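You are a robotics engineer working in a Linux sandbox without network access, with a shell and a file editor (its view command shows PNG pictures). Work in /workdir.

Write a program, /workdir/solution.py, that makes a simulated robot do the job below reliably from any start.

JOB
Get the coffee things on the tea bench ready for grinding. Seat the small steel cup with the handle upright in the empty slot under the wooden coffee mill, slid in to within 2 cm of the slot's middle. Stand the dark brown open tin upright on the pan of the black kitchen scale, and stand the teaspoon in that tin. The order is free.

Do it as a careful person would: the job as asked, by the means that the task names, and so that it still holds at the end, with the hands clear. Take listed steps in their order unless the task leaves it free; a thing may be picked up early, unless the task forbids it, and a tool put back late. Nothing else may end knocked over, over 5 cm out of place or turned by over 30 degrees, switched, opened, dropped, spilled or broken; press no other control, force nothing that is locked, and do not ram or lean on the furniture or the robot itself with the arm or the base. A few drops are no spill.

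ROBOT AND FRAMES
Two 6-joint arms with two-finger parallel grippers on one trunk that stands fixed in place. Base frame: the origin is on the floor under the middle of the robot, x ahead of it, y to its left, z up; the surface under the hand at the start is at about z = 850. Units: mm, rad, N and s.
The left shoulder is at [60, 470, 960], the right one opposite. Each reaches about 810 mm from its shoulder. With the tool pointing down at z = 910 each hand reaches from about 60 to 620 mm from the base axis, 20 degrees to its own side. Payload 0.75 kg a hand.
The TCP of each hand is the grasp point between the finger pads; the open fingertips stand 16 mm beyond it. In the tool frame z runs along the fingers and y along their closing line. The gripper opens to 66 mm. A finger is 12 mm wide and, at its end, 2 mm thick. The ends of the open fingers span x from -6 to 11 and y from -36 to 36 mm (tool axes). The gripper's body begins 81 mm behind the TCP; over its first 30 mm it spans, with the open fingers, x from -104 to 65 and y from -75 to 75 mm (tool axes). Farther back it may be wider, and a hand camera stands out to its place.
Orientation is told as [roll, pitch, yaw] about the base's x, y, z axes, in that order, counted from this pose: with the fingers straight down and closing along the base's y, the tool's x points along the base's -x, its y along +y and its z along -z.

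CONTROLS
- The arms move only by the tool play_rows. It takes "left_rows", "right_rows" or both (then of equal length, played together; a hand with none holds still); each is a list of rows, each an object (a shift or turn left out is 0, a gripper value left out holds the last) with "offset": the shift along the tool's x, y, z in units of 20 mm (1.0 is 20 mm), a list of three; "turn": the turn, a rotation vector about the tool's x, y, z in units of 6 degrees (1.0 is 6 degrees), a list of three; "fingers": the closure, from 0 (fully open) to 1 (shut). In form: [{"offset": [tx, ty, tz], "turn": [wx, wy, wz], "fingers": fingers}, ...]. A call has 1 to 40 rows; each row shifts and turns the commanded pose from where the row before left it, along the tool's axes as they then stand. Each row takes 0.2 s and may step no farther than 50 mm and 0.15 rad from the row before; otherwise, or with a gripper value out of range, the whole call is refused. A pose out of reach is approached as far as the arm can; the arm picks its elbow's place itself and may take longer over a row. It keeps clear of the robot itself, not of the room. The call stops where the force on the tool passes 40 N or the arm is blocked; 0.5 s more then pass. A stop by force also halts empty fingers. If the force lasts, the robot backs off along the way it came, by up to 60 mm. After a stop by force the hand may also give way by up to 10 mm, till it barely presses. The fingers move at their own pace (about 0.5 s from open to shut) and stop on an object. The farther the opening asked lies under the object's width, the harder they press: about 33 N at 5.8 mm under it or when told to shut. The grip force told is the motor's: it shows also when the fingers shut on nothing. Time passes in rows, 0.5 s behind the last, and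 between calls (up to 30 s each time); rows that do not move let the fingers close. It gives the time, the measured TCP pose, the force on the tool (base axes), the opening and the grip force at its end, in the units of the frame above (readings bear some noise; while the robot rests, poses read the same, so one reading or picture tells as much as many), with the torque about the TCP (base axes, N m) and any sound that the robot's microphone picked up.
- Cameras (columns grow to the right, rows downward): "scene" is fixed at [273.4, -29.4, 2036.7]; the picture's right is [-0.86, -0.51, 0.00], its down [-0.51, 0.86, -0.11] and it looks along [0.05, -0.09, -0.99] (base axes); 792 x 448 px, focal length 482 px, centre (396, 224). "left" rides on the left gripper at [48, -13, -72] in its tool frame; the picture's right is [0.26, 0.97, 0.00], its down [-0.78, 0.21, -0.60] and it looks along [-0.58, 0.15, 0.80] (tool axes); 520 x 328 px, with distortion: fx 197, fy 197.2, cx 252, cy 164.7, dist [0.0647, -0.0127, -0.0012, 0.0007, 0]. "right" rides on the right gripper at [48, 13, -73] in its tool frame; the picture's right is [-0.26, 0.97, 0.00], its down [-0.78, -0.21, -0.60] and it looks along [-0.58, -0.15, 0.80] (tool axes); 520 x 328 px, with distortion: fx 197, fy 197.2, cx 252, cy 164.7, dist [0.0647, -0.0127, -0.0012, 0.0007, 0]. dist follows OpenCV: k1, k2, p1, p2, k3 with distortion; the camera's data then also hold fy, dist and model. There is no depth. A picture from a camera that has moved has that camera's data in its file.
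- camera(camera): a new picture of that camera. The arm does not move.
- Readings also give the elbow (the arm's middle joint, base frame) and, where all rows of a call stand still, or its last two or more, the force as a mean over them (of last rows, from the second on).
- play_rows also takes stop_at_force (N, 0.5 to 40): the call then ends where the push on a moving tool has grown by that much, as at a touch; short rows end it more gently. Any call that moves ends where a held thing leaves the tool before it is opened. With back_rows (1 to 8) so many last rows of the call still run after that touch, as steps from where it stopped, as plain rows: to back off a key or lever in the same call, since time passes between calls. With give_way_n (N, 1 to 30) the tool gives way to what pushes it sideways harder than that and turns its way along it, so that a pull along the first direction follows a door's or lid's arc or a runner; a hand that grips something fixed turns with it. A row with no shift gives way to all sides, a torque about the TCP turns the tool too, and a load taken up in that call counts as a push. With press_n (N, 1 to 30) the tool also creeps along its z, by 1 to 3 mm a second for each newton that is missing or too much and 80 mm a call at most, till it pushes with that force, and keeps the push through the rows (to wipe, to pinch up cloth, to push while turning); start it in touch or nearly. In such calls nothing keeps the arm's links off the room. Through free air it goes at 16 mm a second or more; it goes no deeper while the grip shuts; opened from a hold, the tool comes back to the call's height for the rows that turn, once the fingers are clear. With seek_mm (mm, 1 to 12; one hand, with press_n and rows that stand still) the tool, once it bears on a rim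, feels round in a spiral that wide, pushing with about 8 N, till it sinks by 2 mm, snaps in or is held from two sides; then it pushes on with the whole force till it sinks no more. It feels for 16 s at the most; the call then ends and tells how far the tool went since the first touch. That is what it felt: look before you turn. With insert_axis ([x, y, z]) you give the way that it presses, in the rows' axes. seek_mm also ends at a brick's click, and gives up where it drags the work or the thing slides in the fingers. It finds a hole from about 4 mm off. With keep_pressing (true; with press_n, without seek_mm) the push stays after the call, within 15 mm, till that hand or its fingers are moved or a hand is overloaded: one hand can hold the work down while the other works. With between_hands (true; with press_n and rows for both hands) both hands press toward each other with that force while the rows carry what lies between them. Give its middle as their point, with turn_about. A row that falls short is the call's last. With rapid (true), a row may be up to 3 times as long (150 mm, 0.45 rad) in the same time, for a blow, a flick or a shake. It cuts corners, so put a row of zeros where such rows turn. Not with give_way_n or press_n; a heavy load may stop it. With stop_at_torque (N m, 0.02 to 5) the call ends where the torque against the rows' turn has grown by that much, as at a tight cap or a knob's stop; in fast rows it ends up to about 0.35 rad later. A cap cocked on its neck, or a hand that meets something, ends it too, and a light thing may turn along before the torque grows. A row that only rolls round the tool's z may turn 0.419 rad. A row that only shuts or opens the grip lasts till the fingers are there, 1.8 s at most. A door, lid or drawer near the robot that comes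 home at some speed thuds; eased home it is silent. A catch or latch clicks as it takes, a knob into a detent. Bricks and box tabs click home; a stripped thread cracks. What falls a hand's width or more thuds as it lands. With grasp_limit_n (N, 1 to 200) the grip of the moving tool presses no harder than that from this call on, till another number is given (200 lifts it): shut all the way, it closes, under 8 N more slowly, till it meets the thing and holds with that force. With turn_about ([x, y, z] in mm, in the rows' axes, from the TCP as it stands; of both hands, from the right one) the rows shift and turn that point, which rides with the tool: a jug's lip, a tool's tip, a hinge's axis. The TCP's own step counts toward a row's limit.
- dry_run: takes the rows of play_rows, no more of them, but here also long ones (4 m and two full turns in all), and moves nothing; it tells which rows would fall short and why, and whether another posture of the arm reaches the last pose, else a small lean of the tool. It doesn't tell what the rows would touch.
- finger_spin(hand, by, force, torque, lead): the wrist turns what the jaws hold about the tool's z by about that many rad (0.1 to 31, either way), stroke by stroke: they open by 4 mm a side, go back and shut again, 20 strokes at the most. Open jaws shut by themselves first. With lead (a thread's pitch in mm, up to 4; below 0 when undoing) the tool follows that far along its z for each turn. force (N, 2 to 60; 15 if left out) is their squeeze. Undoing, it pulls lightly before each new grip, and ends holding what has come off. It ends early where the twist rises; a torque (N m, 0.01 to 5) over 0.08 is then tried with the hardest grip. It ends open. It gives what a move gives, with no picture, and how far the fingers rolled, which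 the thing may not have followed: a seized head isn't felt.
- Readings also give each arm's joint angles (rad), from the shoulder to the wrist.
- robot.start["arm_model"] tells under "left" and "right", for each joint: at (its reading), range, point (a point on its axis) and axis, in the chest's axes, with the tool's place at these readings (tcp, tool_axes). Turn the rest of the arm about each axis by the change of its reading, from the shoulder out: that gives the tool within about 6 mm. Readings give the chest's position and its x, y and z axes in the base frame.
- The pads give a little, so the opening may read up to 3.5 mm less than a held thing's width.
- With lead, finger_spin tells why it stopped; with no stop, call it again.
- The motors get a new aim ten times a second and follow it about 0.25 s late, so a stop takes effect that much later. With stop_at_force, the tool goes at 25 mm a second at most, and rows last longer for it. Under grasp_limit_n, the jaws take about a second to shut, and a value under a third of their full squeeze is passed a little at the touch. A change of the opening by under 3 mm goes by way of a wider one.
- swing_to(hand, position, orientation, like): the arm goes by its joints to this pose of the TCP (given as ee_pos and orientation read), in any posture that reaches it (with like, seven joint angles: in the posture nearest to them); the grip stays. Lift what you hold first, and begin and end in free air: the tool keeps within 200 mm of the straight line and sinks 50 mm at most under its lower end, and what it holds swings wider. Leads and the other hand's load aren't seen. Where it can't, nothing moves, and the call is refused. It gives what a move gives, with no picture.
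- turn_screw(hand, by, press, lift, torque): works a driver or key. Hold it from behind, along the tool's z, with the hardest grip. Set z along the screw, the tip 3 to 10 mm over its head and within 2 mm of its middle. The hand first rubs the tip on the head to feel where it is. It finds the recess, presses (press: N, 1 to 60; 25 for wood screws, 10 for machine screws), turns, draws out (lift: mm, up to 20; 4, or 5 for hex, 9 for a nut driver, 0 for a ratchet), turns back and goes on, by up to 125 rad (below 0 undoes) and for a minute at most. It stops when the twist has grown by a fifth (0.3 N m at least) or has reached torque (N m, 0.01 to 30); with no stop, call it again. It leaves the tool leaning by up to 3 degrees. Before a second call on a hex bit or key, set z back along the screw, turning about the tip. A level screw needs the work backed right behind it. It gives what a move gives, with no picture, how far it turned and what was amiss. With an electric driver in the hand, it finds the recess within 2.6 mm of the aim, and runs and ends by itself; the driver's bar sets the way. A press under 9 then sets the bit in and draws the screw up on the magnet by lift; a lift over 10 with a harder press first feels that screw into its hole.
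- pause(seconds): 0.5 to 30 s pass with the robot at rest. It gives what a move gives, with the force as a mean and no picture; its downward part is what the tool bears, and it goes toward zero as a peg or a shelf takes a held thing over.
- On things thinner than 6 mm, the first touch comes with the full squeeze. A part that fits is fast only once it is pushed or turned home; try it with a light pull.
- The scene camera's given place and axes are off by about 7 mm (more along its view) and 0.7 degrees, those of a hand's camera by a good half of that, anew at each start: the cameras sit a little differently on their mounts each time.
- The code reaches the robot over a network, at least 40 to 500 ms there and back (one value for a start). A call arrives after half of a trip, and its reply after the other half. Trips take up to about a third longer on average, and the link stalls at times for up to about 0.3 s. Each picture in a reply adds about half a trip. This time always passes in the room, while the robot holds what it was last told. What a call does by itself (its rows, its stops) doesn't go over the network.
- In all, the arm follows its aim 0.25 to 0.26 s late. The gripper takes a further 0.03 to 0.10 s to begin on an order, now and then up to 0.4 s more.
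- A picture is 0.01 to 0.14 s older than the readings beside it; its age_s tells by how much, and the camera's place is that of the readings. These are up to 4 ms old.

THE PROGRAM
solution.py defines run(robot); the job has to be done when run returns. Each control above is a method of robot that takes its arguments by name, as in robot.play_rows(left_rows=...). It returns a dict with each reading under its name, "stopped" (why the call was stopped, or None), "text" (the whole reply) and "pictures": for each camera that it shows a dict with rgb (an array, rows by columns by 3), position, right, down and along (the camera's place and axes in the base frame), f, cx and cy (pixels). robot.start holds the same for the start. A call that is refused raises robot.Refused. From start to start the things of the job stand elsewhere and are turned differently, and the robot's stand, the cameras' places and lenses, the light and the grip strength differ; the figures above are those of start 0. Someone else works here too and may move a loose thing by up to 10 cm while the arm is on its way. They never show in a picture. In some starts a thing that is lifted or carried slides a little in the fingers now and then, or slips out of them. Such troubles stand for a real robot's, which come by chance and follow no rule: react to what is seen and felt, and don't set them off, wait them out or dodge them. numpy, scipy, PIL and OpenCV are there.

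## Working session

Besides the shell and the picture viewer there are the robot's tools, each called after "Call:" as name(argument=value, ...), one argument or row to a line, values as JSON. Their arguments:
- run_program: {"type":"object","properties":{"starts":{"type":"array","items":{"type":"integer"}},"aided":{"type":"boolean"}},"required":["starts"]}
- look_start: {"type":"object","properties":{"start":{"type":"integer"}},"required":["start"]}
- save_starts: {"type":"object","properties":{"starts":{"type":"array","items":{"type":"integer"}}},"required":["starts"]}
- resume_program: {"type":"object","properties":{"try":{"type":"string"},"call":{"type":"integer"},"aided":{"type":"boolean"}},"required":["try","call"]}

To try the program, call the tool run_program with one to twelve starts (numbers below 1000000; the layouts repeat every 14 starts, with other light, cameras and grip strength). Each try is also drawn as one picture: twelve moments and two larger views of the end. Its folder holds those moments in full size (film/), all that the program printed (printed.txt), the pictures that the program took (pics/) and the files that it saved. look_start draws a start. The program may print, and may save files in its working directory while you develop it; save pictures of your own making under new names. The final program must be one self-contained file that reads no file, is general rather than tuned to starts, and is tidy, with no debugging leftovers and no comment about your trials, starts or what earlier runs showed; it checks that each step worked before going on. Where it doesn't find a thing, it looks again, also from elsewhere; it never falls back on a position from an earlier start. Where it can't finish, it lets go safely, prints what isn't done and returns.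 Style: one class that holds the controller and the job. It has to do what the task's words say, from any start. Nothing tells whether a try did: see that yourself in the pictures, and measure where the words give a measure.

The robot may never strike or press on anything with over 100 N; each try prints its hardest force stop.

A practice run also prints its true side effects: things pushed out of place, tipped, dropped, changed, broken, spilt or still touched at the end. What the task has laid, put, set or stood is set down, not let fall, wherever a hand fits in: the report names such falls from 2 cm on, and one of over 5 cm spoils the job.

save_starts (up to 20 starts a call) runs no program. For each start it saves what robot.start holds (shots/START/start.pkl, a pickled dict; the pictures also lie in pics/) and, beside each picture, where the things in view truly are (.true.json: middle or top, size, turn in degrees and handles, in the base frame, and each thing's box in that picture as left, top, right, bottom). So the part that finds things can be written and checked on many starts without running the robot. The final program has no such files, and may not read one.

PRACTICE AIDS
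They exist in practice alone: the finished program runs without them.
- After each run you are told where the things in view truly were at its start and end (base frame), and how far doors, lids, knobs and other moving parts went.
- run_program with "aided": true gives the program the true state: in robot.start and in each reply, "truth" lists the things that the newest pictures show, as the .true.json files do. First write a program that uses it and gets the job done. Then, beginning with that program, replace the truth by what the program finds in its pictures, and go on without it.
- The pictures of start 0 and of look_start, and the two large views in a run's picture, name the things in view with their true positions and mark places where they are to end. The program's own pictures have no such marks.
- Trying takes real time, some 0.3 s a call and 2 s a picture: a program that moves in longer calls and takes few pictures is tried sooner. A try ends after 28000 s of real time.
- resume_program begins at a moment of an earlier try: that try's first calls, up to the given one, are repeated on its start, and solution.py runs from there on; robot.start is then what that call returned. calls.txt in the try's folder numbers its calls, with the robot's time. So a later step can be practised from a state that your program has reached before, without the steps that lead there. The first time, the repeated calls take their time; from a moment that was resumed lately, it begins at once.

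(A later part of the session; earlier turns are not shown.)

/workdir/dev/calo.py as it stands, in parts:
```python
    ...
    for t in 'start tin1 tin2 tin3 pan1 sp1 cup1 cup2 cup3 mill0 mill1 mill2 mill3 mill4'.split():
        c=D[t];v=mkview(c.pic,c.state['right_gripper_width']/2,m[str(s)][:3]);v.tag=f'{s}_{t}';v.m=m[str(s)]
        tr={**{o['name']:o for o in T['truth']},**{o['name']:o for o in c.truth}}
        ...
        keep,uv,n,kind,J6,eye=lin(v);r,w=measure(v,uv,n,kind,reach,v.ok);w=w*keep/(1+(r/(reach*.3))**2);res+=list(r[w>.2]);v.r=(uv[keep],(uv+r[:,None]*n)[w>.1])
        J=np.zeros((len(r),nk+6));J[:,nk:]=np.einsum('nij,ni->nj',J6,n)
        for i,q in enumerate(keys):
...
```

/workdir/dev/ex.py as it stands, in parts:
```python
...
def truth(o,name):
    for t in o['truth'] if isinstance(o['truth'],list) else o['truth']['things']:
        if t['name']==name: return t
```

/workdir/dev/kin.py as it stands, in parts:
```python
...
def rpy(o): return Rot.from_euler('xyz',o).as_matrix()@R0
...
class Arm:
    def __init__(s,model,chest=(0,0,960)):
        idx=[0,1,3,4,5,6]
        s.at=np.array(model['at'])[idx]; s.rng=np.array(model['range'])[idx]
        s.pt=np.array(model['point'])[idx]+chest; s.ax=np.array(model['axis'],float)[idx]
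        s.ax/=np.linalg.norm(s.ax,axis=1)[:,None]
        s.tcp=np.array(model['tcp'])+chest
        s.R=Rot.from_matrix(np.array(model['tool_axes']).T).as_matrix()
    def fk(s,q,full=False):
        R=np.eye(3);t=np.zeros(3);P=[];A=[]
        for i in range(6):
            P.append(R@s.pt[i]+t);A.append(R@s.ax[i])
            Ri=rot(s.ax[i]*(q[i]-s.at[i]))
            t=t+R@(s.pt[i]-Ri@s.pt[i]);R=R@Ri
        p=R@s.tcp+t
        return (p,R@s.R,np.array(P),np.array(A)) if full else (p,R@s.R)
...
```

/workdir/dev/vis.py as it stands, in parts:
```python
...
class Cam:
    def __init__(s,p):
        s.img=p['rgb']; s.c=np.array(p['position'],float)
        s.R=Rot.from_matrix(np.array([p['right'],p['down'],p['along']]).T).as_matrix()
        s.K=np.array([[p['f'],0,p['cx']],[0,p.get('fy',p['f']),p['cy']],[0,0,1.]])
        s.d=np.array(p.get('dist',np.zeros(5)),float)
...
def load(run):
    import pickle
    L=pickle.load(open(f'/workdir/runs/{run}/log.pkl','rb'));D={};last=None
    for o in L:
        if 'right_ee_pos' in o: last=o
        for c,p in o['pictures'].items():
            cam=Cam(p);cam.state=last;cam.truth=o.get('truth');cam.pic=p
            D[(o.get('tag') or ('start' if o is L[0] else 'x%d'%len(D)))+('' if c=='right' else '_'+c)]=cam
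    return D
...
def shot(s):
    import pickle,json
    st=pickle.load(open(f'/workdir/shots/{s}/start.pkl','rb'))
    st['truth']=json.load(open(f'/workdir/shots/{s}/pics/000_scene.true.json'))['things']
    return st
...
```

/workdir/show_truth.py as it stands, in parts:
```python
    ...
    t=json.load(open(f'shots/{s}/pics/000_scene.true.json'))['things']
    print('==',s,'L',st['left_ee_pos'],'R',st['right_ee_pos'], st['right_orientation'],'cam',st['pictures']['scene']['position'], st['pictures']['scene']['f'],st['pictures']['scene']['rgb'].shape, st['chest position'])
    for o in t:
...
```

Call:
run_program(
  starts=[4],
)

```text
start 4: the program ran to its end; ended at 197 s after 156 calls; force stops 0; side effects: none; picture: runs/006_start4/film.png
truly, at the start (base frame, mm): grounds cup middle [312.0, -192.0, 878.0], turned -90.0 degrees; ground coffee tin middle [436.0, -221.0, 892.0], turned 63.0 degrees; kitchen scale pan top [633.0, -320.0, 868.0], turned -90.0 degrees; teaspoon middle [384.0, -366.0, 852.0], turned -93.0 degrees; guest cup middle [575.0, 470.0, 882.0], turned -90.0 degrees; kitchen scale tare button middle [529.0, -375.0, 869.0], slid to -0.0 (shut 0.0, open 2.0); tea cup middle [560.0, 310.0, 889.0], turned -90.0 degrees; guest cup middle [575.0, 610.0, 882.0], turned -90.0 degrees; serving tray middle [635.0, 540.0, 859.0], turned -90.0 degrees; wooden saucer middle [685.0, 470.0, 863.0], turned -90.0 degrees; tea cup middle [660.0, 310.0, 889.0], turned -90.0 degrees; kitchen scale middle [615.0, -320.0, 859.0], turned -90.0 degrees; wooden saucer middle [685.0, 610.0, 863.0], turned -90.0 degrees; matcha bowl middle [580.0, 170.0, 885.0], turned -90.0 degrees
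truly, at the end (base frame, mm): grounds cup middle [312.0, -192.0, 878.0], turned -90.0 degrees; ground coffee tin middle [436.0, -221.0, 892.0], turned 63.0 degrees; kitchen scale pan top [633.0, -320.0, 868.0], turned -90.0 degrees; teaspoon middle [384.0, -366.0, 852.0], turned -93.0 degrees; kitchen scale tare button middle [529.0, -375.0, 869.0], slid to -0.0 (shut 0.0, open 2.0); kitchen scale middle [615.0, -320.0, 859.0], turned -90.0 degrees; guest cup middle [575.0, 470.0, 882.0], turned -90.0 degrees; tea cup middle [560.0, 310.0, 889.0], turned -90.0 degrees; guest cup middle [575.0, 610.0, 882.0], turned -90.0 degrees; coffee mill crank middle [410.0, 8.0, 1036.0], turned to -0.0 degrees (shut 0.0, open 360.0); table cloth middle [595.0, -104.0, 851.0], its own corners [[511.0, -19.0, 851.0], [515.0, -184.0, 852.0], [671.0, -185.0, 851.0], [667.0, -19.0, 853.0]], 100% lying open; serving tray middle [635.0, 540.0, 859.0], turned -90.0 degrees; wooden saucer middle [685.0, 470.0, 863.0], turned -90.0 degrees; tea cup middle [660.0, 310.0, 889.0], turned -90.0 degrees; wooden saucer middle [685.0, 610.0, 863.0], turned -90.0 degrees; coffee mill middle [410.0, 70.0, 927.0], turned -90.0 degrees
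truly, parts that move: kitchen scale tare button slides from 0 (shut) to 2 (open) mm: -0 at the start, -0 to -0 on the way, -0 at the end; coffee mill crank turns from 0 (shut) to 360 (open) degrees: -0 at the start, -0 to -0 on the way, -0 at the end; tea chest top drawer slides from 0 (shut) to 416 (open) mm: 0 at the start, 0 to 0 on the way, 0 at the end; kettle switch turns from 0 (shut) to 14 (open) degrees: 0 at the start, 0 to 0 on the way, 0 at the end
```

```bash
cd /workdir/dev; cat > t2.py <<'E'
from vis import *;import pickle,glob
np.set_printoptions(linewidth=200,suppress=True,precision=2)
L=pickle.load(open(sorted(glob.glob('../runs/*_start4/log.pkl'))[-1],'rb'));a=Arm(L[0]['arm_model']['right']);G=[];T=[]
for i,o in enumerate(L[1:]):
    q=np.array(o['right_joint angles'])[[0,1,3,4,5,6]];p,R,P,A=a.fk(q,True);J=np.vstack([np.cross(A,p-P).T,A.T])
    e=np.r_[o['cmd'][0]-o['right_ee_pos'],Rot.from_matrix(o['cmd'][1]@rpy(o['right_orientation']).T).as_rotvec()]
    lag=np.degrees(np.linalg.solve(J,e));tau=J.T@np.r_[o['right_wrist_force'],1000*np.array(o['right_wrist_torque'])]/1000;G.append(lag);T.append(tau)
    if i<17 or 48<i<69: print(o['tag'].ljust(5),o['cmd'][0],np.array(o['right_ee_pos']),'lag',lag,'tau',tau)
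G=np.array(G);T=np.array(T)
for j in range(6):
    c=np.polyfit(T[:,j],G[:,j],1);print(j,c,'res',np.std(G[:,j]-np.polyval(c,T[:,j])).round(2),'of',G[:,j].std().round(2),'range',G[:,j].min().round(2),G[:,j].max().round(2))
E
python3 t2.py
```

```text
far   [ 330. -150. 1030.] [ 329.5 -152.4 1024.7] lag [-0.05 -0.29 -0.76  0.37 -0.06 -0.62] tau [-2.09 -0.07  3.54  1.17  1.91  0.04]
ax2   [ 330. -150. 1026.] [ 329.7 -151.  1024.8] lag [-0.25 -0.27 -0.23  0.64 -0.57 -0.84] tau [-0.61 -1.88 -1.15 -0.51  0.55  0.04]
ax2   [ 330. -150. 1022.] [ 330.  -150.3 1023.5] lag [-0.24 -0.12  0.12  0.51 -0.68 -0.44] tau [ 0.04 -2.24 -2.18 -0.79  0.32  0.04]
ax2   [ 330. -150. 1018.] [ 330.  -150.1 1019.1] lag [-0.23 -0.13  0.05  0.56 -0.55 -0.46] tau [ 0.49 -2.16 -1.99 -0.6   0.29  0.09]
ax2   [ 330. -150. 1014.] [ 329.7 -151.  1015.8] lag [-0.25  0.03 -0.01  0.48 -0.71 -0.41] tau [ 0.37 -1.89 -2.01 -0.65  0.15  0.07]
ax2   [ 330. -150. 1018.] [ 329.7 -151.1 1015.5] lag [-0.24 -0.29 -0.53  0.89 -0.29 -0.81] tau [-0.27 -0.17  1.03  0.27  0.65 -0.02]
ax2   [ 330. -150. 1022.] [ 329.4 -151.5 1015.5] lag [-0.22 -0.63 -0.79  0.84 -0.14 -0.56] tau [-1.22  1.07  3.18  0.98  0.97 -0.04]
ax2   [ 330. -150. 1026.] [ 329.5 -151.2 1017.9] lag [-0.23 -0.91 -0.71  0.76 -0.23 -0.54] tau [-0.97  1.59  3.05  0.96  0.59 -0.06]
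ax2   [ 330. -150. 1030.] [ 329.7 -151.  1019. ] lag [-0.22 -1.27 -0.84  0.89 -0.15 -0.79] tau [-0.52  1.82  2.69  0.97  0.19 -0.02]
ax2   [ 330. -150. 1034.] [ 330.  -149.9 1022.4] lag [-0.25 -1.53 -0.64  0.92 -0.2  -0.66] tau [-0.55  2.74  2.97  1.11 -0.06  0.  ]
ax2   [ 330. -150. 1038.] [ 330.3 -149.2 1025.2] lag [-0.23 -1.81 -0.48  0.82 -0.24 -0.59] tau [ 0.49  3.22  2.63  1.21 -0.7   0.01]
ax2   [ 330. -150. 1042.] [ 330.3 -149.4 1027. ] lag [-0.22 -2.03 -0.61  0.83 -0.23 -0.62] tau [ 0.09  3.71  2.48  1.03 -0.93 -0.04]
ax2   [ 330. -150. 1046.] [ 330.4 -149.4 1030.5] lag [-0.2  -2.03 -0.71  0.88 -0.14 -0.73] tau [-0.37  3.88  3.    1.17 -0.64 -0.02]
ax2   [ 330. -150. 1042.] [ 330.4 -149.3 1030.9] lag [-0.21 -1.78 -0.1   0.48 -0.65 -0.19] tau [ 1.34  2.   -0.79  0.05 -1.53 -0.  ]
ax2   [ 330. -150. 1038.] [ 330.5 -148.6 1031.6] lag [-0.24 -1.41  0.31  0.4  -0.81 -0.1 ] tau [ 1.03  0.15 -2.32 -0.63 -1.16  0.01]
ax2   [ 330. -150. 1034.] [ 329.9 -148.8 1029.8] lag [-0.34 -1.14  0.37  0.36 -0.97 -0.21] tau [ 1.27 -0.38 -2.97 -0.86 -1.27  0.03]
ax2   [ 330. -150. 1030.] [ 329.9 -149.2 1027.4] lag [-0.28 -0.78  0.24  0.39 -0.74 -0.08] tau [ 0.98 -0.61 -2.66 -0.74 -0.94  0.06]
pause [ 330. -150. 1030.] [ 329.9 -147.5 1017.9] lag [-0.35 -2.09  0.09  0.52 -0.54 -0.26] tau [ 2.81  1.36 -2.9  -0.47 -2.45  0.04]
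pause [ 330. -150. 1030.] [ 329.9 -147.9 1018.1] lag [-0.33 -2.    0.01  0.52 -0.51 -0.3 ] tau [ 1.96  1.48 -1.96 -0.26 -1.87  0.02]
pause [ 330. -150. 1030.] [ 330.  -147.9 1018.3] lag [-0.31 -1.98  0.04  0.51 -0.51 -0.25] tau [ 1.7   1.63 -1.62 -0.2  -1.77  0.03]
far   [ 640. -330. 1040.] [ 635.9 -329.7 1040. ] lag [-0.29  0.96 -1.56  0.55  0.56 -0.4 ] tau [-0.23  1.9   5.74 -0.08  4.11 -0.03]
ax2   [ 640. -330. 1036.] [ 637.9 -329.1 1040.4] lag [-0.24  0.46  0.05  0.35 -0.44 -0.21] tau [ 0.48 -3.05 -2.44  0.09 -0.66 -0.01]
ax2   [ 640. -330. 1032.] [ 638.3 -329.3 1036.3] lag [-0.21  0.39  0.16  0.34 -0.47 -0.17] tau [ 0.27 -3.75 -2.98  0.   -0.83 -0.03]
ax2   [ 640. -330. 1028.] [ 639.6 -328.8 1033.6] lag [-0.23  0.12  0.81  0.35 -0.74 -0.2 ] tau [ 0.2  -2.94 -2.51  0.01 -0.75 -0.01]
ax2   [ 640. -330. 1024.] [ 638.9 -329.  1026.5] lag [-0.22  0.04  0.49  0.34 -0.73 -0.2 ] tau [-0.26 -3.11 -3.1  -0.15 -1.18 -0.02]
ax2   [ 640. -330. 1028.] [ 637.8 -329.4 1025.4] lag [-0.21  0.13 -0.55  0.33 -0.08 -0.19] tau [0.72 2.62 5.88 0.2  3.82 0.01]
ax2   [ 640. -330. 1032.] [ 638.2 -329.4 1029.8] lag [-0.2   0.12 -0.5   0.33 -0.01 -0.17] tau [ 0.77  2.39  6.    0.21  4.07 -0.01]
ax2   [ 640. -330. 1036.] [ 638.5 -329.5 1036.3] lag [-0.18  0.08  0.03  0.31 -0.44 -0.14] tau [ 0.17  2.49  6.5  -0.03  4.54 -0.03]
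ax2   [ 640. -330. 1040.] [ 638.8 -329.5 1040.1] lag [-0.19  0.1  -0.08  0.39 -0.23 -0.18] tau [ 0.33  2.49  6.42  0.06  4.5  -0.01]
ax2   [ 640. -330. 1044.] [ 639.2 -329.5 1044.8] lag [-0.18 -0.02  0.25  0.38 -0.45 -0.16] tau [-0.09  2.4   6.4  -0.08  4.62  0.  ]
ax2   [ 640. -330. 1048.] [ 638.7 -329.5 1046.9] lag [-0.18 -0.04  0.    0.34 -0.4  -0.19] tau [-0.05  3.15  6.64 -0.05  4.55 -0.01]
ax2   [ 640. -330. 1052.] [ 638.6 -330.  1051.1] lag [-0.13  0.11 -0.25  0.31 -0.18 -0.13] tau [0.2  2.58 6.3  0.04 4.5  0.04]
ax2   [ 640. -330. 1056.] [ 638.7 -329.9 1056.1] lag [-0.14  0.05  0.04  0.31 -0.42 -0.13] tau [-0.27  2.38  6.4  -0.09  4.78 -0.01]
ax2   [ 640. -330. 1052.] [ 639.4 -329.8 1056.1] lag [-0.13  0.03  0.74  0.31 -0.75 -0.12] tau [-0.35 -3.47 -3.18 -0.17 -1.19 -0.03]
ax2   [ 640. -330. 1048.] [ 640.2 -329.4 1052.9] lag [-0.15 -0.22  1.31  0.32 -1.07 -0.15] tau [ 0.04 -2.66 -2.59 -0.08 -1.01 -0.03]
ax2   [ 640. -330. 1044.] [ 640.  -329.5 1045.9] lag [-0.13 -0.25  0.86  0.28 -0.81 -0.07] tau [ 0.08 -3.61 -3.42 -0.02 -1.33  0.01]
ax2   [ 640. -330. 1040.] [ 640.2 -329.4 1042.1] lag [-0.14 -0.31  0.98  0.29 -0.88 -0.08] tau [-0.09 -2.73 -3.12 -0.04 -1.42  0.01]
0 [-0.07 -0.19] res 0.17 of 0.19 range -0.63 0.22
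1 [-0.   -0.84] res 0.93 of 0.93 range -3.07 0.96
2 [-0.11  0.07] res 0.43 of 0.62 range -1.56 1.73
3 [0.08 0.45] res 0.17 of 0.18 range 0.03 0.92
4 [ 0.05 -0.3 ] res 0.39 of 0.41 range -1.16 0.56
5 [-1.71 -0.31] res 0.24 of 0.25 range -0.84 0.25
```

```bash
cd /workdir/dev; cat > p1_head.py <<'E'
"""Get the coffee things ready: the tin onto the scale, the cup into the mill, the spoon into the tin.

The things are first found by colour and shape in the scene picture. Their outlines, and those
of the fingers, are then fitted to the edges in each picture of the right hand's camera. One
Kalman filter holds the poses of the things together with the errors of the joints and of both
cameras, so that every move is planned for where the hand truly is. Units: mm and rad.
"""
from types import SimpleNamespace

import cv2
import numpy as np
from scipy.spatial import ConvexHull

BENCH = 850.0
UP = np.array([0.0, 0.0, 1.0])
FULL_OPENING = 66.0
DEG = np.pi / 180

# Shapes. A thing's origin is the middle of its foot. The mill's slot, the cup's handle,
# the scale's display and the spoon's handle all lie toward the thing's own -x.
TIN_RADIUS, TIN_HEIGHT, TIN_FLOOR = 33.5, 85.0, 7.0
CUP_RADIUS, CUP_HEIGHT = 39.2, 55.0
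CUP_HANDLE = np.array([-48.0, 0.0, 40.0])
MILL_HALF = 75.0
SLOT_MIDDLE = np.array([-5.0, 0.0, 12.0])
SCALE_HALF = np.array([110.0, 85.0])
PAN_MIDDLE = np.array([18.0, 0.0, 18.0])
SPOON_TIP = np.array([65.0, 0.0, 5.0])
FINGERTIP_CORNERS = np.array([[8.8, 0.0, 16.0], [-1.0, 0.0, 16.0]])

# What an edge looks like toward its marked side: lighter, lighter or bluer, or any change.
LIGHTER, PALER, ANY = 0, 1, 2


def unit(v):
    return v / np.maximum(np.linalg.norm(v, axis=-1, keepdims=True), 1e-9)


def rotation(vector):
    return cv2.Rodrigues(np.asarray(vector, float))[0]


def rotation_vector(matrix):
    return cv2.Rodrigues(np.ascontiguousarray(matrix, float))[0].ravel()


def frame(position, axes=np.eye(3)):
    pose = np.eye(4)
    pose[:3, :3], pose[:3, 3] = axes, position
    return pose


def nudged(pose, shift, turn=(0.0, 0.0, 0.0)):
    """The pose shifted, and turned about its own origin, in its parent's axes."""
    return frame(pose[:3, 3] + shift, rotation(turn) @ pose[:3, :3])


def difference(start, end):
    return np.r_[end[:3, 3] - start[:3, 3], rotation_vector(end[:3, :3] @ start[:3, :3].T)]


def carried(pose, points):
    return np.asarray(points, float) @ pose[:3, :3].T + pose[:3, 3]


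def level(heading):
    return np.array([np.cos(heading), np.sin(heading), 0.0])


def heading_of(vector):
    return np.arctan2(vector[1], vector[0])


def tilt_of(pose):
    return np.arccos(np.clip(pose[2, 2], -1, 1))


def standing(position, heading):
    return frame(position, rotation(UP * heading))


def hand_pose(position, heading, lean, point=(0.0, 0.0, 0.0)):
    """Tool pose with `point` at `position`, the fingers leaning from straight down toward `heading`."""
    axes = rotation(UP * heading) @ rotation([0, -lean, 0]) @ np.diag([-1.0, 1.0, -1.0])
    return frame(position - axes @ point, axes)


def edges(points, along, toward, kind):
    """Edge samples as rows: point, direction of the edge, direction of its marked side, kind."""
    ones = np.ones((len(points), 1))
    return np.hstack([points, ones * along, ones * toward, ones * kind])


def segment(start, end, toward, kind, count):
    start, end = np.array(start, float), np.array(end, float)
    points = start + (np.arange(count)[:, None] + 0.5) / count * (end - start)
    return edges(points, unit(end - start), np.array(toward, float), kind)


def ring(radius, height, kind, count):
    outward = np.array([level(a) for a in np.arange(count) * 2 * np.pi / count])
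    return edges(outward * radius + UP * height, np.cross(UP, outward), outward, kind)


def facing(rows, eye):
    return (rows[:, 6:9] * (eye - rows[:, :3])).sum(1) > 0


def flanks(foot_radius, top_radius, height, eye, kind, count):
    """The two straight outlines of an upright tapered drum."""
    radius = foot_radius + (top_radius - foot_radius) * eye[2] / height
    distance = np.hypot(eye[0], eye[1])
    if distance < 1.15 * abs(radius):
        return []
    sides = [level(heading_of(eye) + s * np.arccos(radius / distance)) for s in (-1, 1)]
    return [segment(s * foot_radius, s * top_radius + UP * height, s, kind, count) for s in sides]


def slab_outline(low, high, rounding, eye, kind, counts, trim=0.0):
    """The outline of a box with rounded edges."""
    low, high = np.array(low, float) + rounding, np.array(high, float) - rounding
    rows = []
    for k in np.flatnonzero(counts):
        i, j = (k + 1) % 3, (k + 2) % 3
        for si, sj in ((-1, -1), (-1, 1), (1, -1), (1, 1)):
            a = low.copy()
            a[i], a[j] = (high if si > 0 else low)[i], (high if sj > 0 else low)[j]
            if (si * (eye[i] - a[i]) > rounding) == (sj * (eye[j] - a[j]) > rounding):
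                continue
            b = a.copy()
            a[k], b[k] = low[k] + trim, high[k] - trim
            out = unit(np.cross(b - a, a - eye))
            out *= np.sign(out[i] * si + out[j] * sj)
            rows.append(segment(a + rounding * out, b + rounding * out, out, kind, counts[k]))
    return rows


def outline(name, eye, opening):
    """Edge samples of a thing, as seen from `eye` in the thing's own frame."""
    if name == 'fingers':
        rows, gap = [], opening / 2
        for s in (-1, 1):
            rows += [segment([8.8, s * (gap + 2.2), 16], [16.9, s * (gap + 19.5), -24], [1, 0, 1], LIGHTER, 14),
                     segment([7.8, s * gap, 16], [0, s * gap, 16], [0, -s, 0], LIGHTER, 6),
                     segment([-1, s * gap, 16], [-22.5, s * (gap + 5.9), -44], [0, -s, 0], LIGHTER, 14)]
    elif name == 'mill':
        rows = slab_outline([-75, -75, 0], [75, 75, 12], 3.5, eye, LIGHTER, (12, 16, 2))
        rows += slab_outline([-66, -66, 91.3], [66, 66, 102.4], 1, eye, ANY, (8, 12, 1))
        hopper = ring(51.6, 155, ANY, 24)
        rows.append(hopper[facing(hopper, eye) | (eye[2] > 175)])
        for s in (-1, 1):
            rows.append(segment([-58, s * 62, 14], [-58, s * 62, 86], [0, s, 0], ANY, 8))
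            if eye[0] < -80 and s * eye[1] < 50:
                rows.append(segment([-58, s * 50.5, 14], [-58, s * 50.5, 86], [0, s, 0], LIGHTER, 10))
    elif name == 'scale':
        rows = slab_outline([*-SCALE_HALF, 3], [*SCALE_HALF, 18], 2, eye, LIGHTER, (16, 14, 0), trim=15)
    elif name == 'tin':
        foot, rim = ring(TIN_RADIUS, 0.5, PALER, 40), ring(TIN_RADIUS, TIN_HEIGHT, LIGHTER, 48)
        lip = ring(TIN_RADIUS - 0.9, TIN_HEIGHT, LIGHTER, 48)
        rows = [foot[facing(foot, eye)], rim[~facing(rim, eye)], lip[facing(lip, eye)]]
        rows += flanks(TIN_RADIUS, TIN_RADIUS, TIN_HEIGHT, eye, PALER, 10)
    elif name == 'cup':
        foot, rim = ring(35.6, 0.5, ANY, 40), ring(CUP_RADIUS, CUP_HEIGHT, ANY, 32)
        rows = [foot[facing(foot, eye)], segment([-60, -9, 37.2], [-60, 9, 37.2], [-1, 0, -1], ANY, 5)]
        rows += [segment([-58, s * 9.8, 42], [-41, s * 9.8, 42], [0, s, 0], ANY, 5) for s in (-1, 1)]
        rows += flanks(35.6, CUP_RADIUS, CUP_HEIGHT, eye, ANY, 8)
        from_above = eye[2] - CUP_HEIGHT > 0.15 * np.hypot(eye[0], eye[1])
        rows.append(ring(37.7, CUP_HEIGHT, LIGHTER, 48) if from_above else rim[facing(rim, eye)])
    else:
        bowl = ring(1.0, 0.0, PALER, 24)
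        bowl = bowl[bowl[:, 0] > -0.95]
        rows = [edges(bowl[:, :3] * [20, 12.3, 1] + [45, 0, 6], bowl[:, 3:6] * [20, 12.3, 1], -bowl[:, 6:9], PALER),
                segment([-64, -4, 2], [-64, 4, 2], [1, 0, 0], PALER, 4)]
        rows += [segment([-62, s * 5, 2], [18, s * 2.2, 5], [0, -s, 0], PALER, 18) for s in (-1, 1)]
    return np.vstack(rows)


def block(low, high):
    return ConvexHull([[x, y, z] for x in (low[0], high[0]) for y in (low[1], high[1])
                       for z in (low[2], high[2])]).equations


def drum(foot_radius, top_radius, foot, top):
    return ConvexHull(np.vstack([ring(foot_radius, foot, 0, 16), ring(top_radius, top, 0, 16)])[:, :3]).equations


def blocked(solid, eye, points):
    """Which of the points a convex solid hides from the eye."""
    speed = (points - eye) @ solid[:, :3].T
    crossing = -(solid[:, :3] @ eye + solid[:, 3]) / np.where(abs(speed) < 1e-9, 1e-9, speed)
    return np.where(speed < 0, crossing, 0).max(1).clip(0) < np.where(speed < 0, 1, crossing).min(1).clip(None, 1)


def sampled(image, pixels):
    pixels = pixels.clip(-9, 9999).astype(np.float32)
    return cv2.remap(image, pixels[..., 0], pixels[..., 1], cv2.INTER_LINEAR)


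def ramp(values, zero, one):
    return np.clip((values - zero) / (one - zero), 0, 1)


# Convex parts, a little smaller than the things, that hide what lies behind them.
SOLIDS = {
    'mill': [block([-72, -72, 1], [72, 72, 10.5]), block([-56, -60, 12], [56, -52, 91]),
             block([-56, 52, 12], [56, 60, 91]), block([50, -60, 12], [56, 60, 91]),
             block([-64, -64, 93], [64, 64, 101]), drum(18, 49, 102, 153)],
    'scale': [block([-105, -80, 4], [105, 80, 16])],
    'tin': [drum(31.5, 31.5, 2, 83.5)],
    'cup': [drum(34, 37, 2, 53.5), block([-58, -8, 38.5], [-38, 8, 41])],
    'spoon': [],
}

# The left finger as convex parts in the tool frame, y counted from its pad.
FINGER_PARTS = [
    np.array([[9, 0, 16], [9, 2.5, 16], [-1.2, 0, 16], [-1.2, 2.5, 16], [20, 26, -38], [20, 0, -38],
              [-25, 6, -50], [-25, 26, -50]]),
    np.array([[x, y, z] for x, z in ((29, -46), (36, -60), (-22, -46), (-22, -66)) for y in (5, 40)]),
]

# How the things look from above: the height of that look, the headings to try, and regions
# (u along the thing, v across, r from its middle) with the colour that each of them has.
LOOKS = {
    'scale': (18, np.arange(-180, 180, 6), [
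        ('dark', lambda u, v, r: (abs(u - 18) < 85) & (abs(v) < 78)),
        ('light', lambda u, v, r: (np.maximum(abs(u) - 110, abs(v) - 85) - 14) ** 2 < 50),
        ('light', lambda u, v, r: (abs(u + 86) < 11) & (abs(v) < 28))]),
    'mill': (102, np.arange(-45, 45, 6), [
        ('brown', lambda u, v, r: (np.maximum(abs(u), abs(v)) < 62) & (r > 64)),
        ('dark', lambda u, v, r: r < 35),
        ('not brown', lambda u, v, r: abs(np.maximum(abs(u), abs(v)) - 82) < 8)]),
    'tin': (TIN_HEIGHT, [0], [
        ('black', lambda u, v, r: r < 26),
        ('not black', lambda u, v, r: abs(r - 41) < 4),
        ('light', lambda u, v, r: abs(r - 46) < 6),
        ('not green', lambda u, v, r: abs(r - 34) < 6)]),
    'cup': (CUP_HEIGHT, np.arange(-180, 180, 10), [
        ('grey', lambda u, v, r: r < 34),
        ('not grey', lambda u, v, r: (abs(r - 50) < 5) & ((u > 0) | (abs(v) > 14))),
        ('steel', lambda u, v, r: (abs(u + 51) < 8) & (abs(v) < 8))]),
    'spoon': (4, np.arange(-180, 180, 5), [
        ('bluer', lambda u, v, r: np.hypot((u - 45) / 17, v / 10) < 1),
        ('not bluer', lambda u, v, r: (abs(np.hypot((u - 45) / 28, v / 20) - 1) < 0.15) & (u > 24)),
        ('bluer', lambda u, v, r: (abs(u + 40) < 22) & (abs(v) < 3)),
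        ('bluer', lambda u, v, r: (abs(u) < 20) & (abs(v) < 2)),
        ('not bluer', lambda u, v, r: (abs(u + 22) < 42) & (abs(abs(v) - 12) < 3))]),
}

# The filter's state: six numbers for each of these.
SLOTS = {name: slice(6 * i, 6 * i + 6) for i, name in enumerate(
    ('joints', 'mount', 'scene', 'mill', 'scale', 'tin', 'cup', 'spoon'))}


E
cat > p2_core.py <<'E'
class CoffeeJob:
    """The right arm's controller, its sight and the job. A step that goes wrong raises RuntimeError."""

    ARM_JOINTS = [0, 1, 3, 4, 5, 6]

    def __init__(self, robot):
        self.robot = robot
        start = robot.start
        model = start['arm_model']['right']
        chest = frame(start['chest position'], np.array(start['chest axes']).T)
        self.rest_joints, self.limits = (np.array(model[k])[self.ARM_JOINTS] for k in ('at', 'range'))
        self.pivots = carried(chest, model['point'])[self.ARM_JOINTS]
        self.axes = unit(np.array(model['axis'])[self.ARM_JOINTS]) @ chest[:3, :3].T
        self.rest_tool = chest @ frame(model['tcp'], rotation(rotation_vector(np.array(model['tool_axes']).T)))
        self.shoulder = self.pivots[1]
        self.read(start)
        self.mount = np.linalg.inv(self.forward(self.joints)) @ self.stated_camera(start['pictures']['right'])

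        self.state = np.zeros(6 * len(SLOTS))
        self.spread = np.zeros((len(self.state),) * 2)
        self.loosen('joints', np.array([1.2, 1.0, 1.0, 3.0, 2.5, 3.5]) * DEG)
        self.loosen('mount', [4, 4, 4.5, 0.3 * DEG, 0.3 * DEG, 0.3 * DEG])
        self.loosen('scene', [8, 8, 14, 0.7 * DEG, 0.7 * DEG, 0.7 * DEG])
        self.things = {}
        self.held = None
        self.seen_from = self.joints
        self.random = np.random.default_rng(0)

    # ---- the arm

    def read(self, reply):
        self.joints = np.array(reply['right_joint angles'])[self.ARM_JOINTS]
        self.opening = reply['right_gripper_width']
        self.force = np.array(reply['right_wrist_force'])

    def forward(self, joints, jacobian=False):
        links, lines = np.eye(4), []
        for pivot, axis, angle in zip(self.pivots, self.axes, joints - self.rest_joints):
            lines.append((carried(links, pivot), links[:3, :3] @ axis))
            turn = rotation(axis * angle)
            links = links @ frame(pivot - turn @ pivot, turn)
        tool = links @ self.rest_tool
        if not jacobian:
            return tool
        pivots, axes = np.array(lines).transpose(1, 0, 2)
        return tool, np.vstack([np.cross(axes, tool[:3, 3] - pivots).T, axes.T])

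    def inverse(self, pose, joints):
        """Joint angles for the pose, starting from the given ones, and the miss in mm."""
        weights = np.array([1, 1, 1, 200, 200, 200])
        for _ in range(60):
            tool, jacobian = self.forward(joints, jacobian=True)
            miss, jacobian = weights * difference(tool, pose), weights[:, None] * jacobian
            if np.linalg.norm(miss) < 0.02:
                break
            step = np.linalg.solve(jacobian.T @ jacobian + 30 * np.eye(6), jacobian.T @ miss)
            joints = np.clip(joints + step * min(1, 0.4 / abs(step).max()), *self.limits.T)
        return joints, np.linalg.norm(miss)

    def posture(self, pose):
        """Joint readings that reach the pose with the elbow up and the wrist unflipped, or None."""
        offsets = self.state[SLOTS['joints']]
        waist = heading_of(pose[:3, 3] - 200 * pose[:3, 2] - self.shoulder)
        for roll in (0.0, 2.0, -2.0):
            joints, miss = self.inverse(pose, np.array([waist, 0.2, 1.5, 0.0, 1.2, roll]))
            margin = np.minimum(joints - offsets - self.limits[:, 0], self.limits[:, 1] - joints + offsets)
            if miss < 1 and margin.min() > 0.04 and joints[2] > 0.4:
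                return joints - offsets
        return None

    def tool(self):
        """Where the tool truly is."""
        return self.forward(self.joints + self.state[SLOTS['joints']])

    def play(self, rows, **options):
        try:
            reply = self.robot.play_rows(right_rows=rows, **options)
        except self.robot.Refused as refusal:
            raise RuntimeError(f'a move was refused ({refusal})') from None
        self.read(reply)
        if reply['stopped']:
            raise RuntimeError(f"a move was stopped ({reply['stopped']})")

    def follow(self, path, speed):
        """Play a path of read poses, given as a function of 0..1, easing in and out."""
        probes = [path(t) for t in np.linspace(0, 1, 13)]
        steps = np.array([difference(a, b) for a, b in zip(probes, probes[1:])])
        seconds = 12 * max(np.linalg.norm(steps[:, :3], axis=1).max() / speed,
                           np.linalg.norm(steps[:, 3:], axis=1).max() / min(0.65, speed / 160))
        times = np.linspace(0, 1, int(np.ceil(1.25 * seconds / 0.2 + 1e-6)) + 1)
        poses = [path(t) for t in (times + (1 - np.cos(np.pi * times)) / 2 * 0.7) / 1.7]
        rows = []
        for a, b in zip(poses, poses[1:]):
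            step = np.linalg.inv(a) @ b
            rows.append({'offset': (step[:3, 3] / 20).tolist(),
                         'turn': (rotation_vector(step[:3, :3]) / (6 * DEG)).tolist()})
        for first in range(0, len(rows), 40):
            self.play(rows[first:first + 40])

    def go(self, pose, speed=100, within=4.0, tries=4):
        """Move the tool straight to a true pose, and again while friction leaves it short."""
        offsets = self.state[SLOTS['joints']]
        joints, miss = self.inverse(pose, self.joints + offsets)
        if miss > 15:
            raise RuntimeError('a pose is out of reach')
        goal = self.forward(joints - offsets)
        for _ in range(tries):
            start = self.forward(self.joints)
            gap = difference(start, goal)
            if np.linalg.norm(gap[:3]) < within and np.linalg.norm(gap[3:]) < within * 0.7 * DEG:
                return
            self.follow(lambda t: nudged(start, gap[:3] * t, gap[3:] * t), speed)

    def swing(self, pose, speed=140, within=6.0):
        """Move to a true pose by the joints, for large turns in free air."""
        start, goal = self.joints, self.posture(pose)
        if goal is None:
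            raise RuntimeError('a pose is out of reach')
        self.follow(lambda t: self.forward(start + (goal - start) * t), speed)
        self.go(pose, within=within, tries=2)

    def rise(self, height, speed=100):
        tool = self.tool()
        if tool[2, 3] < height - 8:
            self.go(nudged(tool, UP * (height - tool[2, 3])), speed, within=8, tries=2)

    def set_fingers(self, opening):
        self.play([{'fingers': 1 - opening / FULL_OPENING}])

    def touch_down(self, expected):
        """Lower the tool in short steps till it no longer follows; `expected` is the TCP's height then."""
        spot, lag = self.tool(), 0.0
        for _ in range(16):
            start, before = self.forward(self.joints), self.tool()
            gap = difference(before, spot)
            step = 3.0 if before[2, 3] < expected + 7 else 6.0
            shift = np.r_[0.6 * gap[:2], -step]
            self.follow(lambda t: nudged(start, shift * t), 25)
            height = self.tool()[2, 3]
            sunk = before[2, 3] - height
            lag = lag + step - sunk if sunk < 0.5 * step else 0.0
            if height < expected - 7 or (lag > 4.5 and height < expected + 6) or lag > 14:
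                break
        return height - expected

    # ---- the filter

    def loosen(self, name, deviations):
        self.spread[SLOTS[name], SLOTS[name]] += np.diag(np.square(deviations))

    def suppose(self, name, pose, deviations):
        """Start anew on a thing's pose: in the base frame, or in the tool's while it is held."""
        self.things[name] = pose
        self.state[SLOTS[name]] = self.spread[SLOTS[name]] = self.spread[:, SLOTS[name]] = 0
        self.loosen(name, deviations)

    def suppose_standing(self, name, pose, off, turned=4 * DEG):
        self.suppose(name, pose, [off, off, 0.4, 0.003, 0.003, turned])

    def relative(self, name, state=None):
        change = (self.state if state is None else state)[SLOTS[name]]
        return nudged(self.things[name], change[:3], change[3:])

    def pose(self, name):
        return self.tool() @ self.relative(name) if name == self.held else self.relative(name)

    def place(self, name):
        return self.pose(name)[:3, 3]

    def in_camera(self, view, name, state):
        """A thing's pose in the frame of the view's camera, or the base's for the name None."""
        tool = self.forward(view.joints + state[SLOTS['joints']])
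        error = state[SLOTS['mount' if view.on_hand else 'scene']]
        camera = nudged(self.mount if view.on_hand else view.stated, error[:3], error[3:])
        from_base = np.linalg.inv(tool @ camera if view.on_hand else camera)
        if name is None:
            return from_base
        if name == 'fingers':
            return from_base @ tool
        return from_base @ (tool if name == self.held else np.eye(4)) @ self.relative(name, state)

    # ---- sight

    @staticmethod
    def stated_camera(picture):
        axes = np.array([picture['right'], picture['down'], picture['along']]).T
        return frame(picture['position'], rotation(rotation_vector(axes)))

    def take(self, camera, picture=None):
        """A picture freed of distortion, with its gradients of lightness and of blueness."""
        picture = picture or self.robot.camera(camera=camera)['pictures'][camera]
        view = SimpleNamespace(on_hand=camera == 'right', stated=self.stated_camera(picture), opening=self.opening,
                               focal=np.array([picture['f'], picture.get('fy', picture['f'])]),
                               centre=np.array([picture['cx'], picture['cy']]), rgb=np.float32(picture['rgb']))
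        view.inside = np.ones(view.rgb.shape[:2], np.uint8)
        if 'dist' in picture:
            matrix = np.vstack([np.c_[np.diag(view.focal), view.centre], UP])
            maps = cv2.initUndistortRectifyMap(matrix, np.array(picture['dist'], float), None, matrix,
                                               view.inside.shape[::-1], cv2.CV_32FC1)
            view.rgb = cv2.remap(view.rgb, *maps, cv2.INTER_CUBIC, borderMode=cv2.BORDER_REPLICATE).clip(0, 255)
            view.inside = cv2.remap(view.inside, *maps, cv2.INTER_NEAREST)
        view.inside = view.clear = cv2.erode(view.inside, np.ones((5, 5), np.uint8), borderValue=0)
        smooth = cv2.GaussianBlur(view.rgb, (0, 0), 0.8)
        tones = np.dstack([view.rgb.mean(2), 350 * (smooth[..., 2] - smooth[..., 0]) / (smooth.sum(2) + 90)])
        view.fine, view.coarse = (np.dstack([cv2.Sobel(cv2.GaussianBlur(tones, (0, 0), blur), -1, *order) / 8
                                             for order in ((1, 0), (0, 1))]) for blur in (0.8, 1.6))
        if view.on_hand:
            self.joints = self.inverse(view.stated @ np.linalg.inv(self.mount), self.joints)[0]
        view.joints = self.joints
        moved = min(1.0, np.linalg.norm(self.joints - self.seen_from) / 0.8)
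        self.loosen('joints', (0.15 + 0.85 * moved) * np.array([0.35, 0.4, 0.5, 0.6, 0.5, 0.7]) * DEG)
        self.seen_from = self.joints
        if view.on_hand:
            if view.opening > 60:
                self.observe(view, 'fingers', 0.5)
            self.mask_fingers(view)
        return view

    @staticmethod
    def pixels(view, points):
        return points[..., :2] / points[..., 2:].clip(3) * view.focal + view.centre

    def mask_fingers(self, view):
        tool, clear = self.in_camera(view, 'fingers', self.state), view.inside.copy()
        for part in FINGER_PARTS:
            for side in (-1, 1):
                corners = self.pixels(view, carried(tool, (part + [0, view.opening / 2, 0]) * [1, side, 1]))
                cv2.fillConvexPoly(clear, cv2.convexHull(np.int32(corners.round())), 0)
        view.clear = cv2.erode(clear, np.ones((7, 7), np.uint8))

    def visible_edges(self, view, name, state):
        """The thing's edge samples in view: pixels, normals, kinds, and how the state moves them."""
        pose = self.in_camera(view, name, state)
        rows = outline(name, np.linalg.inv(pose)[:3, 3], view.opening)
        points = carried(pose, rows[:, :3])
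        shown = (points[:, 2] > 15) & (sampled(view.clear, self.pixels(view, points)[:, None])[:, 0] > 0)
        for other in self.things if name != 'fingers' else ():
            back = np.linalg.inv(self.in_camera(view, other, state))
            for solid in SOLIDS[other]:
                shown &= ~blocked(solid, back[:3, 3], carried(back, points))
        if shown.sum() < 14:
            return None
        rows, points = rows[shown], points[shown]
        pixels = self.pixels(view, points)
        along, toward = (self.pixels(view, points + 0.1 * rows[:, k:k + 3] @ pose[:3, :3].T) - pixels for k in (3, 6))
        normals = unit(along)[:, ::-1] * [1, -1]
        normals *= np.where((normals * toward).sum(1) < 0, -1, 1)[:, None]
        slopes, numbers = np.zeros((len(rows), 2, len(state))), np.arange(len(state))
        for part in {'joints', 'mount' if view.on_hand else 'scene', name} & set(SLOTS):
            for i in numbers[SLOTS[part]]:
                moved = carried(self.in_camera(view, name, state + 1e-4 * (numbers == i)), rows[:, :3])
                slopes[..., i] = (self.pixels(view, moved) - pixels) / 1e-4
        return SimpleNamespace(pixels=pixels, normals=normals, kinds=rows[:, 9:], slopes=slopes,
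                               noise=np.hypot(0.6, 0.4 * view.focal[0] / points[:, 2]))

    @staticmethod
    def contrast(view, gradients, seen, pixels):
        """How strongly the picture shows each edge sample's kind of edge at the given pixels."""
        values = sampled(gradients, pixels)
        across = values[..., :2] * seen.normals[:, None, :1] + values[..., 2:] * seen.normals[:, None, 1:]
        light, blue = across[..., 0], across[..., 1]
        strength = np.select([seen.kinds == LIGHTER, seen.kinds == PALER], [light, np.maximum(light, blue)],
                             np.hypot(light, 0.6 * blue))
        return strength.clip(0) * (sampled(view.clear, pixels) > 0)

    def match(self, view, seen, pixels, reach):
        """Offset along its normal to the edge near each sample, and that edge's clarity from 0 to 1."""
        offsets = np.arange(-reach - 0.5, reach + 0.6, 0.5)
        line = pixels[:, None] + offsets[:, None] * seen.normals[:, None]
        along = seen.normals[:, None, ::-1] * [1, -1]
        strength = sum(self.contrast(view, view.fine, seen, line + k * along) for k in (-1.5, 0, 1.5)) / 3
        before, middle, after = strength[:, :-2], strength[:, 1:-1], strength[:, 2:]
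        peaks = (middle >= before) & (middle > after) & (middle > 0.8) & (before > 0) & (after > 0)
        merit = peaks * np.sqrt(middle) * np.exp(-0.5 * (offsets[1:-1] / (0.8 * reach)) ** 2)
        best = np.arange(len(pixels)), merit.argmax(1)
        a, b, c = before[best], middle[best], after[best]
        found = merit[best] > 0
        return found * (offsets[1:-1][best[1]] + 0.25 * (a - c) / np.minimum(a - 2 * b + c, -1e-6)), found * b / (b + 2)

    def settle(self, view, seen, around, state, reaches):
        """Pull the state onto the nearby edges. Gives the state, its spread and how well the edges agree."""
        rates = np.einsum('nij,ni->nj', seen.slopes, seen.normals)
        for reach in reaches:
            offsets, clarity = self.match(view, seen, seen.pixels + seen.slopes @ (state - around), reach)
            weights = clarity / (1 + (offsets / (0.35 * reach)) ** 2) / seen.noise ** 2 * min(1, 50 / len(rates))
            information = rates.T @ (rates * weights[:, None])
            spread = np.linalg.solve(np.eye(len(state)) + self.spread @ information, self.spread)
            state = self.state + spread @ rates.T @ (weights * (offsets + rates @ (state - self.state)))
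        return state, (spread + spread.T) / 2, np.mean(np.minimum(1, 1.3 * clarity) * np.exp(-offsets ** 2 / 2))

    def fit(self, view, name):
        """The best fit of a thing's outline within the present spread: its quality, state and spread."""
        seen = self.visible_edges(view, name, self.state)
        if seen is None:
            return 0.0, self.state, self.spread
        values, vectors = np.linalg.eigh(self.spread)
        root = vectors * np.sqrt(values.clip(1e-14))
        modes = np.linalg.svd((seen.slopes @ root).reshape(-1, len(root)), full_matrices=False)[2][:6]
        effect = seen.slopes @ root @ modes.T
        guesses = self.random.normal(0, 1.3, (4000, 6)) * np.linspace(0, 1, 4000)[:, None] ** 0.2
        jitter = np.minimum(0.6, 1.5 / np.sqrt((effect ** 2).sum(1).mean(0) + 1e-9))
        for _ in range(3):
            strength = self.contrast(view, view.coarse, seen, seen.pixels[:, None] + (effect @ guesses.T).swapaxes(1, 2))
            order = np.argsort(0.002 * (guesses ** 2).sum(1) - (strength / (strength + 3)).mean(0))
            leaders = []
            for guess in guesses[order[:150]]:
                if len(leaders) < 6 and all(np.linalg.norm((guess - other) / jitter) > 3 for other in leaders):
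                    leaders.append(guess)
            guesses = np.vstack([leaders, *(g + self.random.normal(0, jitter, (150, 6)) for g in leaders)])

        def surprise(state):
            return np.sum((modes @ np.linalg.solve(root, state - self.state)) ** 2)

        fits = [self.settle(view, seen, self.state, self.state + root @ modes.T @ g, (3, 2, 2)) for g in leaders]
        state, spread, quality = max(fits, key=lambda f: f[2] - 0.004 * surprise(f[0]))
        for reaches in ((3, 2), (2, 2)):
            seen = self.visible_edges(view, name, state)
            if seen is None:
                return 0.0, self.state, self.spread
            state, spread, quality = self.settle(view, seen, state, state, reaches)
        return quality - 0.005 * max(0.0, surprise(state) - 15), state, spread

    def observe(self, view, name, least=0.55):
        """Take in what the view shows of a thing, if its outline fits well enough."""
        quality, state, spread = self.fit(view, name)
        if quality >= least:
            self.state, self.spread = state, spread
        return quality >= least

    def colour_maps(self, view, height, xs, ys):
        """The picture laid onto a level plane, as degrees of the colours in LOOKS."""
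        base = self.in_camera(view, None, self.state)

        def laid(z):
            grid = np.stack([*np.meshgrid(xs, ys, indexing='ij'), np.full((len(xs), len(ys)), z)], -1)
            pixels = self.pixels(view, carried(base, grid))
            return sampled(view.rgb, pixels), sampled(view.clear, pixels) > 0

        rgb, known = laid(BENCH)
        if known.sum() < 100:
            return None
        rgb = rgb[known]
        bench = np.median(rgb[rgb.sum(1) >= np.percentile(rgb.sum(1), 55)], axis=0)
        rgb, known = laid(height)
        rgb = np.float32(rgb / bench)
        light, total = rgb.mean(2), rgb.sum(2) + 0.3
        blue, red = (rgb[..., 2] - rgb[..., 0]) / total, (rgb[..., 0] - rgb[..., 1]) / total
        around = cv2.medianBlur(np.uint8((128 + 1000 * blue).clip(0, 255)), 17) / 1000 - 0.128
        maps = {'dark': ramp(light, 0.45, 0.3), 'black': ramp(light, 0.24, 0.14), 'light': ramp(light, 0.3, 0.5),
                'brown': ramp(red, 0.015, 0.045), 'green': ramp(red, -0.005, -0.03),
                'steel': ramp(blue, 0.005, 0.035) * ramp(light, 0.15, 0.3),
                'grey': ramp(blue, 0.005, 0.03) * ramp(light, 0.12, 0.22) * ramp(light, 1.0, 0.8),
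                'bluer': ramp(blue - around, 0.005, 0.04) * ramp(light, 0.3, 0.45)}
        maps.update({'not ' + colour: 1 - values for colour, values in list(maps.items())})
        return {colour: np.float32(np.where(known, values, 0.3)) for colour, values in maps.items()}

    def candidates(self, view, name, support=BENCH, middle=(480, -170), half=(330, 430)):
        """The places that look most like the thing standing on a support, best first, with their likeness."""
        height, headings, regions = LOOKS[name]
        cell = 2.0 if name == 'spoon' else 2.5
        xs, ys = (np.arange(m - h, m + h, cell) for m, h in zip(middle, half))
        maps = self.colour_maps(view, support + height, xs, ys)
        if maps is None:
            return []
        span = np.arange(-(size := 70 if name == 'scale' else 46), size + 1) * cell
        x, y = np.meshgrid(span, span, indexing='ij')
        scores = []
        for heading in np.radians(headings):
            u, v = x * np.cos(heading) + y * np.sin(heading), y * np.cos(heading) - x * np.sin(heading)
            score = 1.0
            for colour, region in regions:
                kernel = np.float32(region(u, v, np.hypot(x, y)))
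                score = score * cv2.filter2D(maps[colour], -1, kernel / kernel.sum(), borderType=cv2.BORDER_CONSTANT)
            scores.append(score)
        best, turns, found = np.max(scores, 0), np.argmax(scores, 0), []
        for _ in range(4):
            i, j = np.unravel_index(best.argmax(), best.shape)
            found.append((float(best[i, j]), standing([xs[i], ys[j], support], headings[turns[i, j]] * DEG)))
            best[np.hypot(*np.meshgrid(xs - xs[i], ys - ys[j], indexing='ij')) < 40] = 0
        return found

E
cat > t3.py <<'E'
import sys,time;exec(open('p1_head.py').read()+open('p2_core.py').read())
import vis,glob;from ex import truth
np.set_printoptions(linewidth=200,suppress=True,precision=2)
S=sorted(int(f.split('/')[2]) for f in glob.glob('../shots/*/start.pkl'))
res={}
for s in S:
    st=vis.shot(s);j=CoffeeJob(SimpleNamespace(start=st));v=j.take('scene',st['pictures']['scene'])
    pan=np.array(truth(st,'kitchen scale pan')['top'])
    T=dict(scale=pan-[18,0,0],mill=pan+[-223,390,0],tin=truth(st,'ground coffee tin')['centre'],cup=np.add(truth(st,'grounds cup')['centre'],[10,0,0]),spoon=truth(st,'teaspoon')['centre'])
    for n in T:
        t0=time.time();C=j.candidates(v,n);R=[];keep=j.state.copy(),j.spread.copy()
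        for sc,p in C:
            j.suppose_standing(n,p,4);R.append((sc,j.fit(v,n)[0],np.linalg.norm(p[:2,3]-T[n][:2])<45,p[0,3],p[1,3]))
        del j.things[n]
        ok=[r for r in R if r[2]];bad=[r for r in R if not r[2]]
        res.setdefault(n,[]).append((s,*(ok[0][:2] if ok else (0,0)),*(max(bad,key=lambda r:r[0]*r[1])),time.time()-t0))
for n,r in res.items():
    r=np.array(r,float);print(n,'true like',np.percentile(r[:,1],[0,10,50]),'q',np.percentile(r[:,2],[0,10,50]),'false like',np.percentile(r[:,3],[50,90,100]),'q',np.percentile(r[:,4],[50,90,100]),'t',r[:,-1].mean().round(1))
    print(r[np.argsort(r[:,1]*r[:,2]-r[:,3]*r[:,4])[:3],:8])
E
time python3 t3.py
```

```text
Traceback (most recent call last):
  File "/workdir/dev/t3.py", line 16, in <module>
    res.setdefault(n,[]).append((s,*(ok[0][:2] if ok else (0,0)),*(max(bad,key=lambda r:r[0]*r[1])),time.time()-t0))
                                                                   ~~~^^^^^^^^^^^^^^^^^^^^^^^^^^^^
ValueError: max() iterable argument is empty

real	0m12.506s
user	0m14.812s
sys	0m0.324s
```

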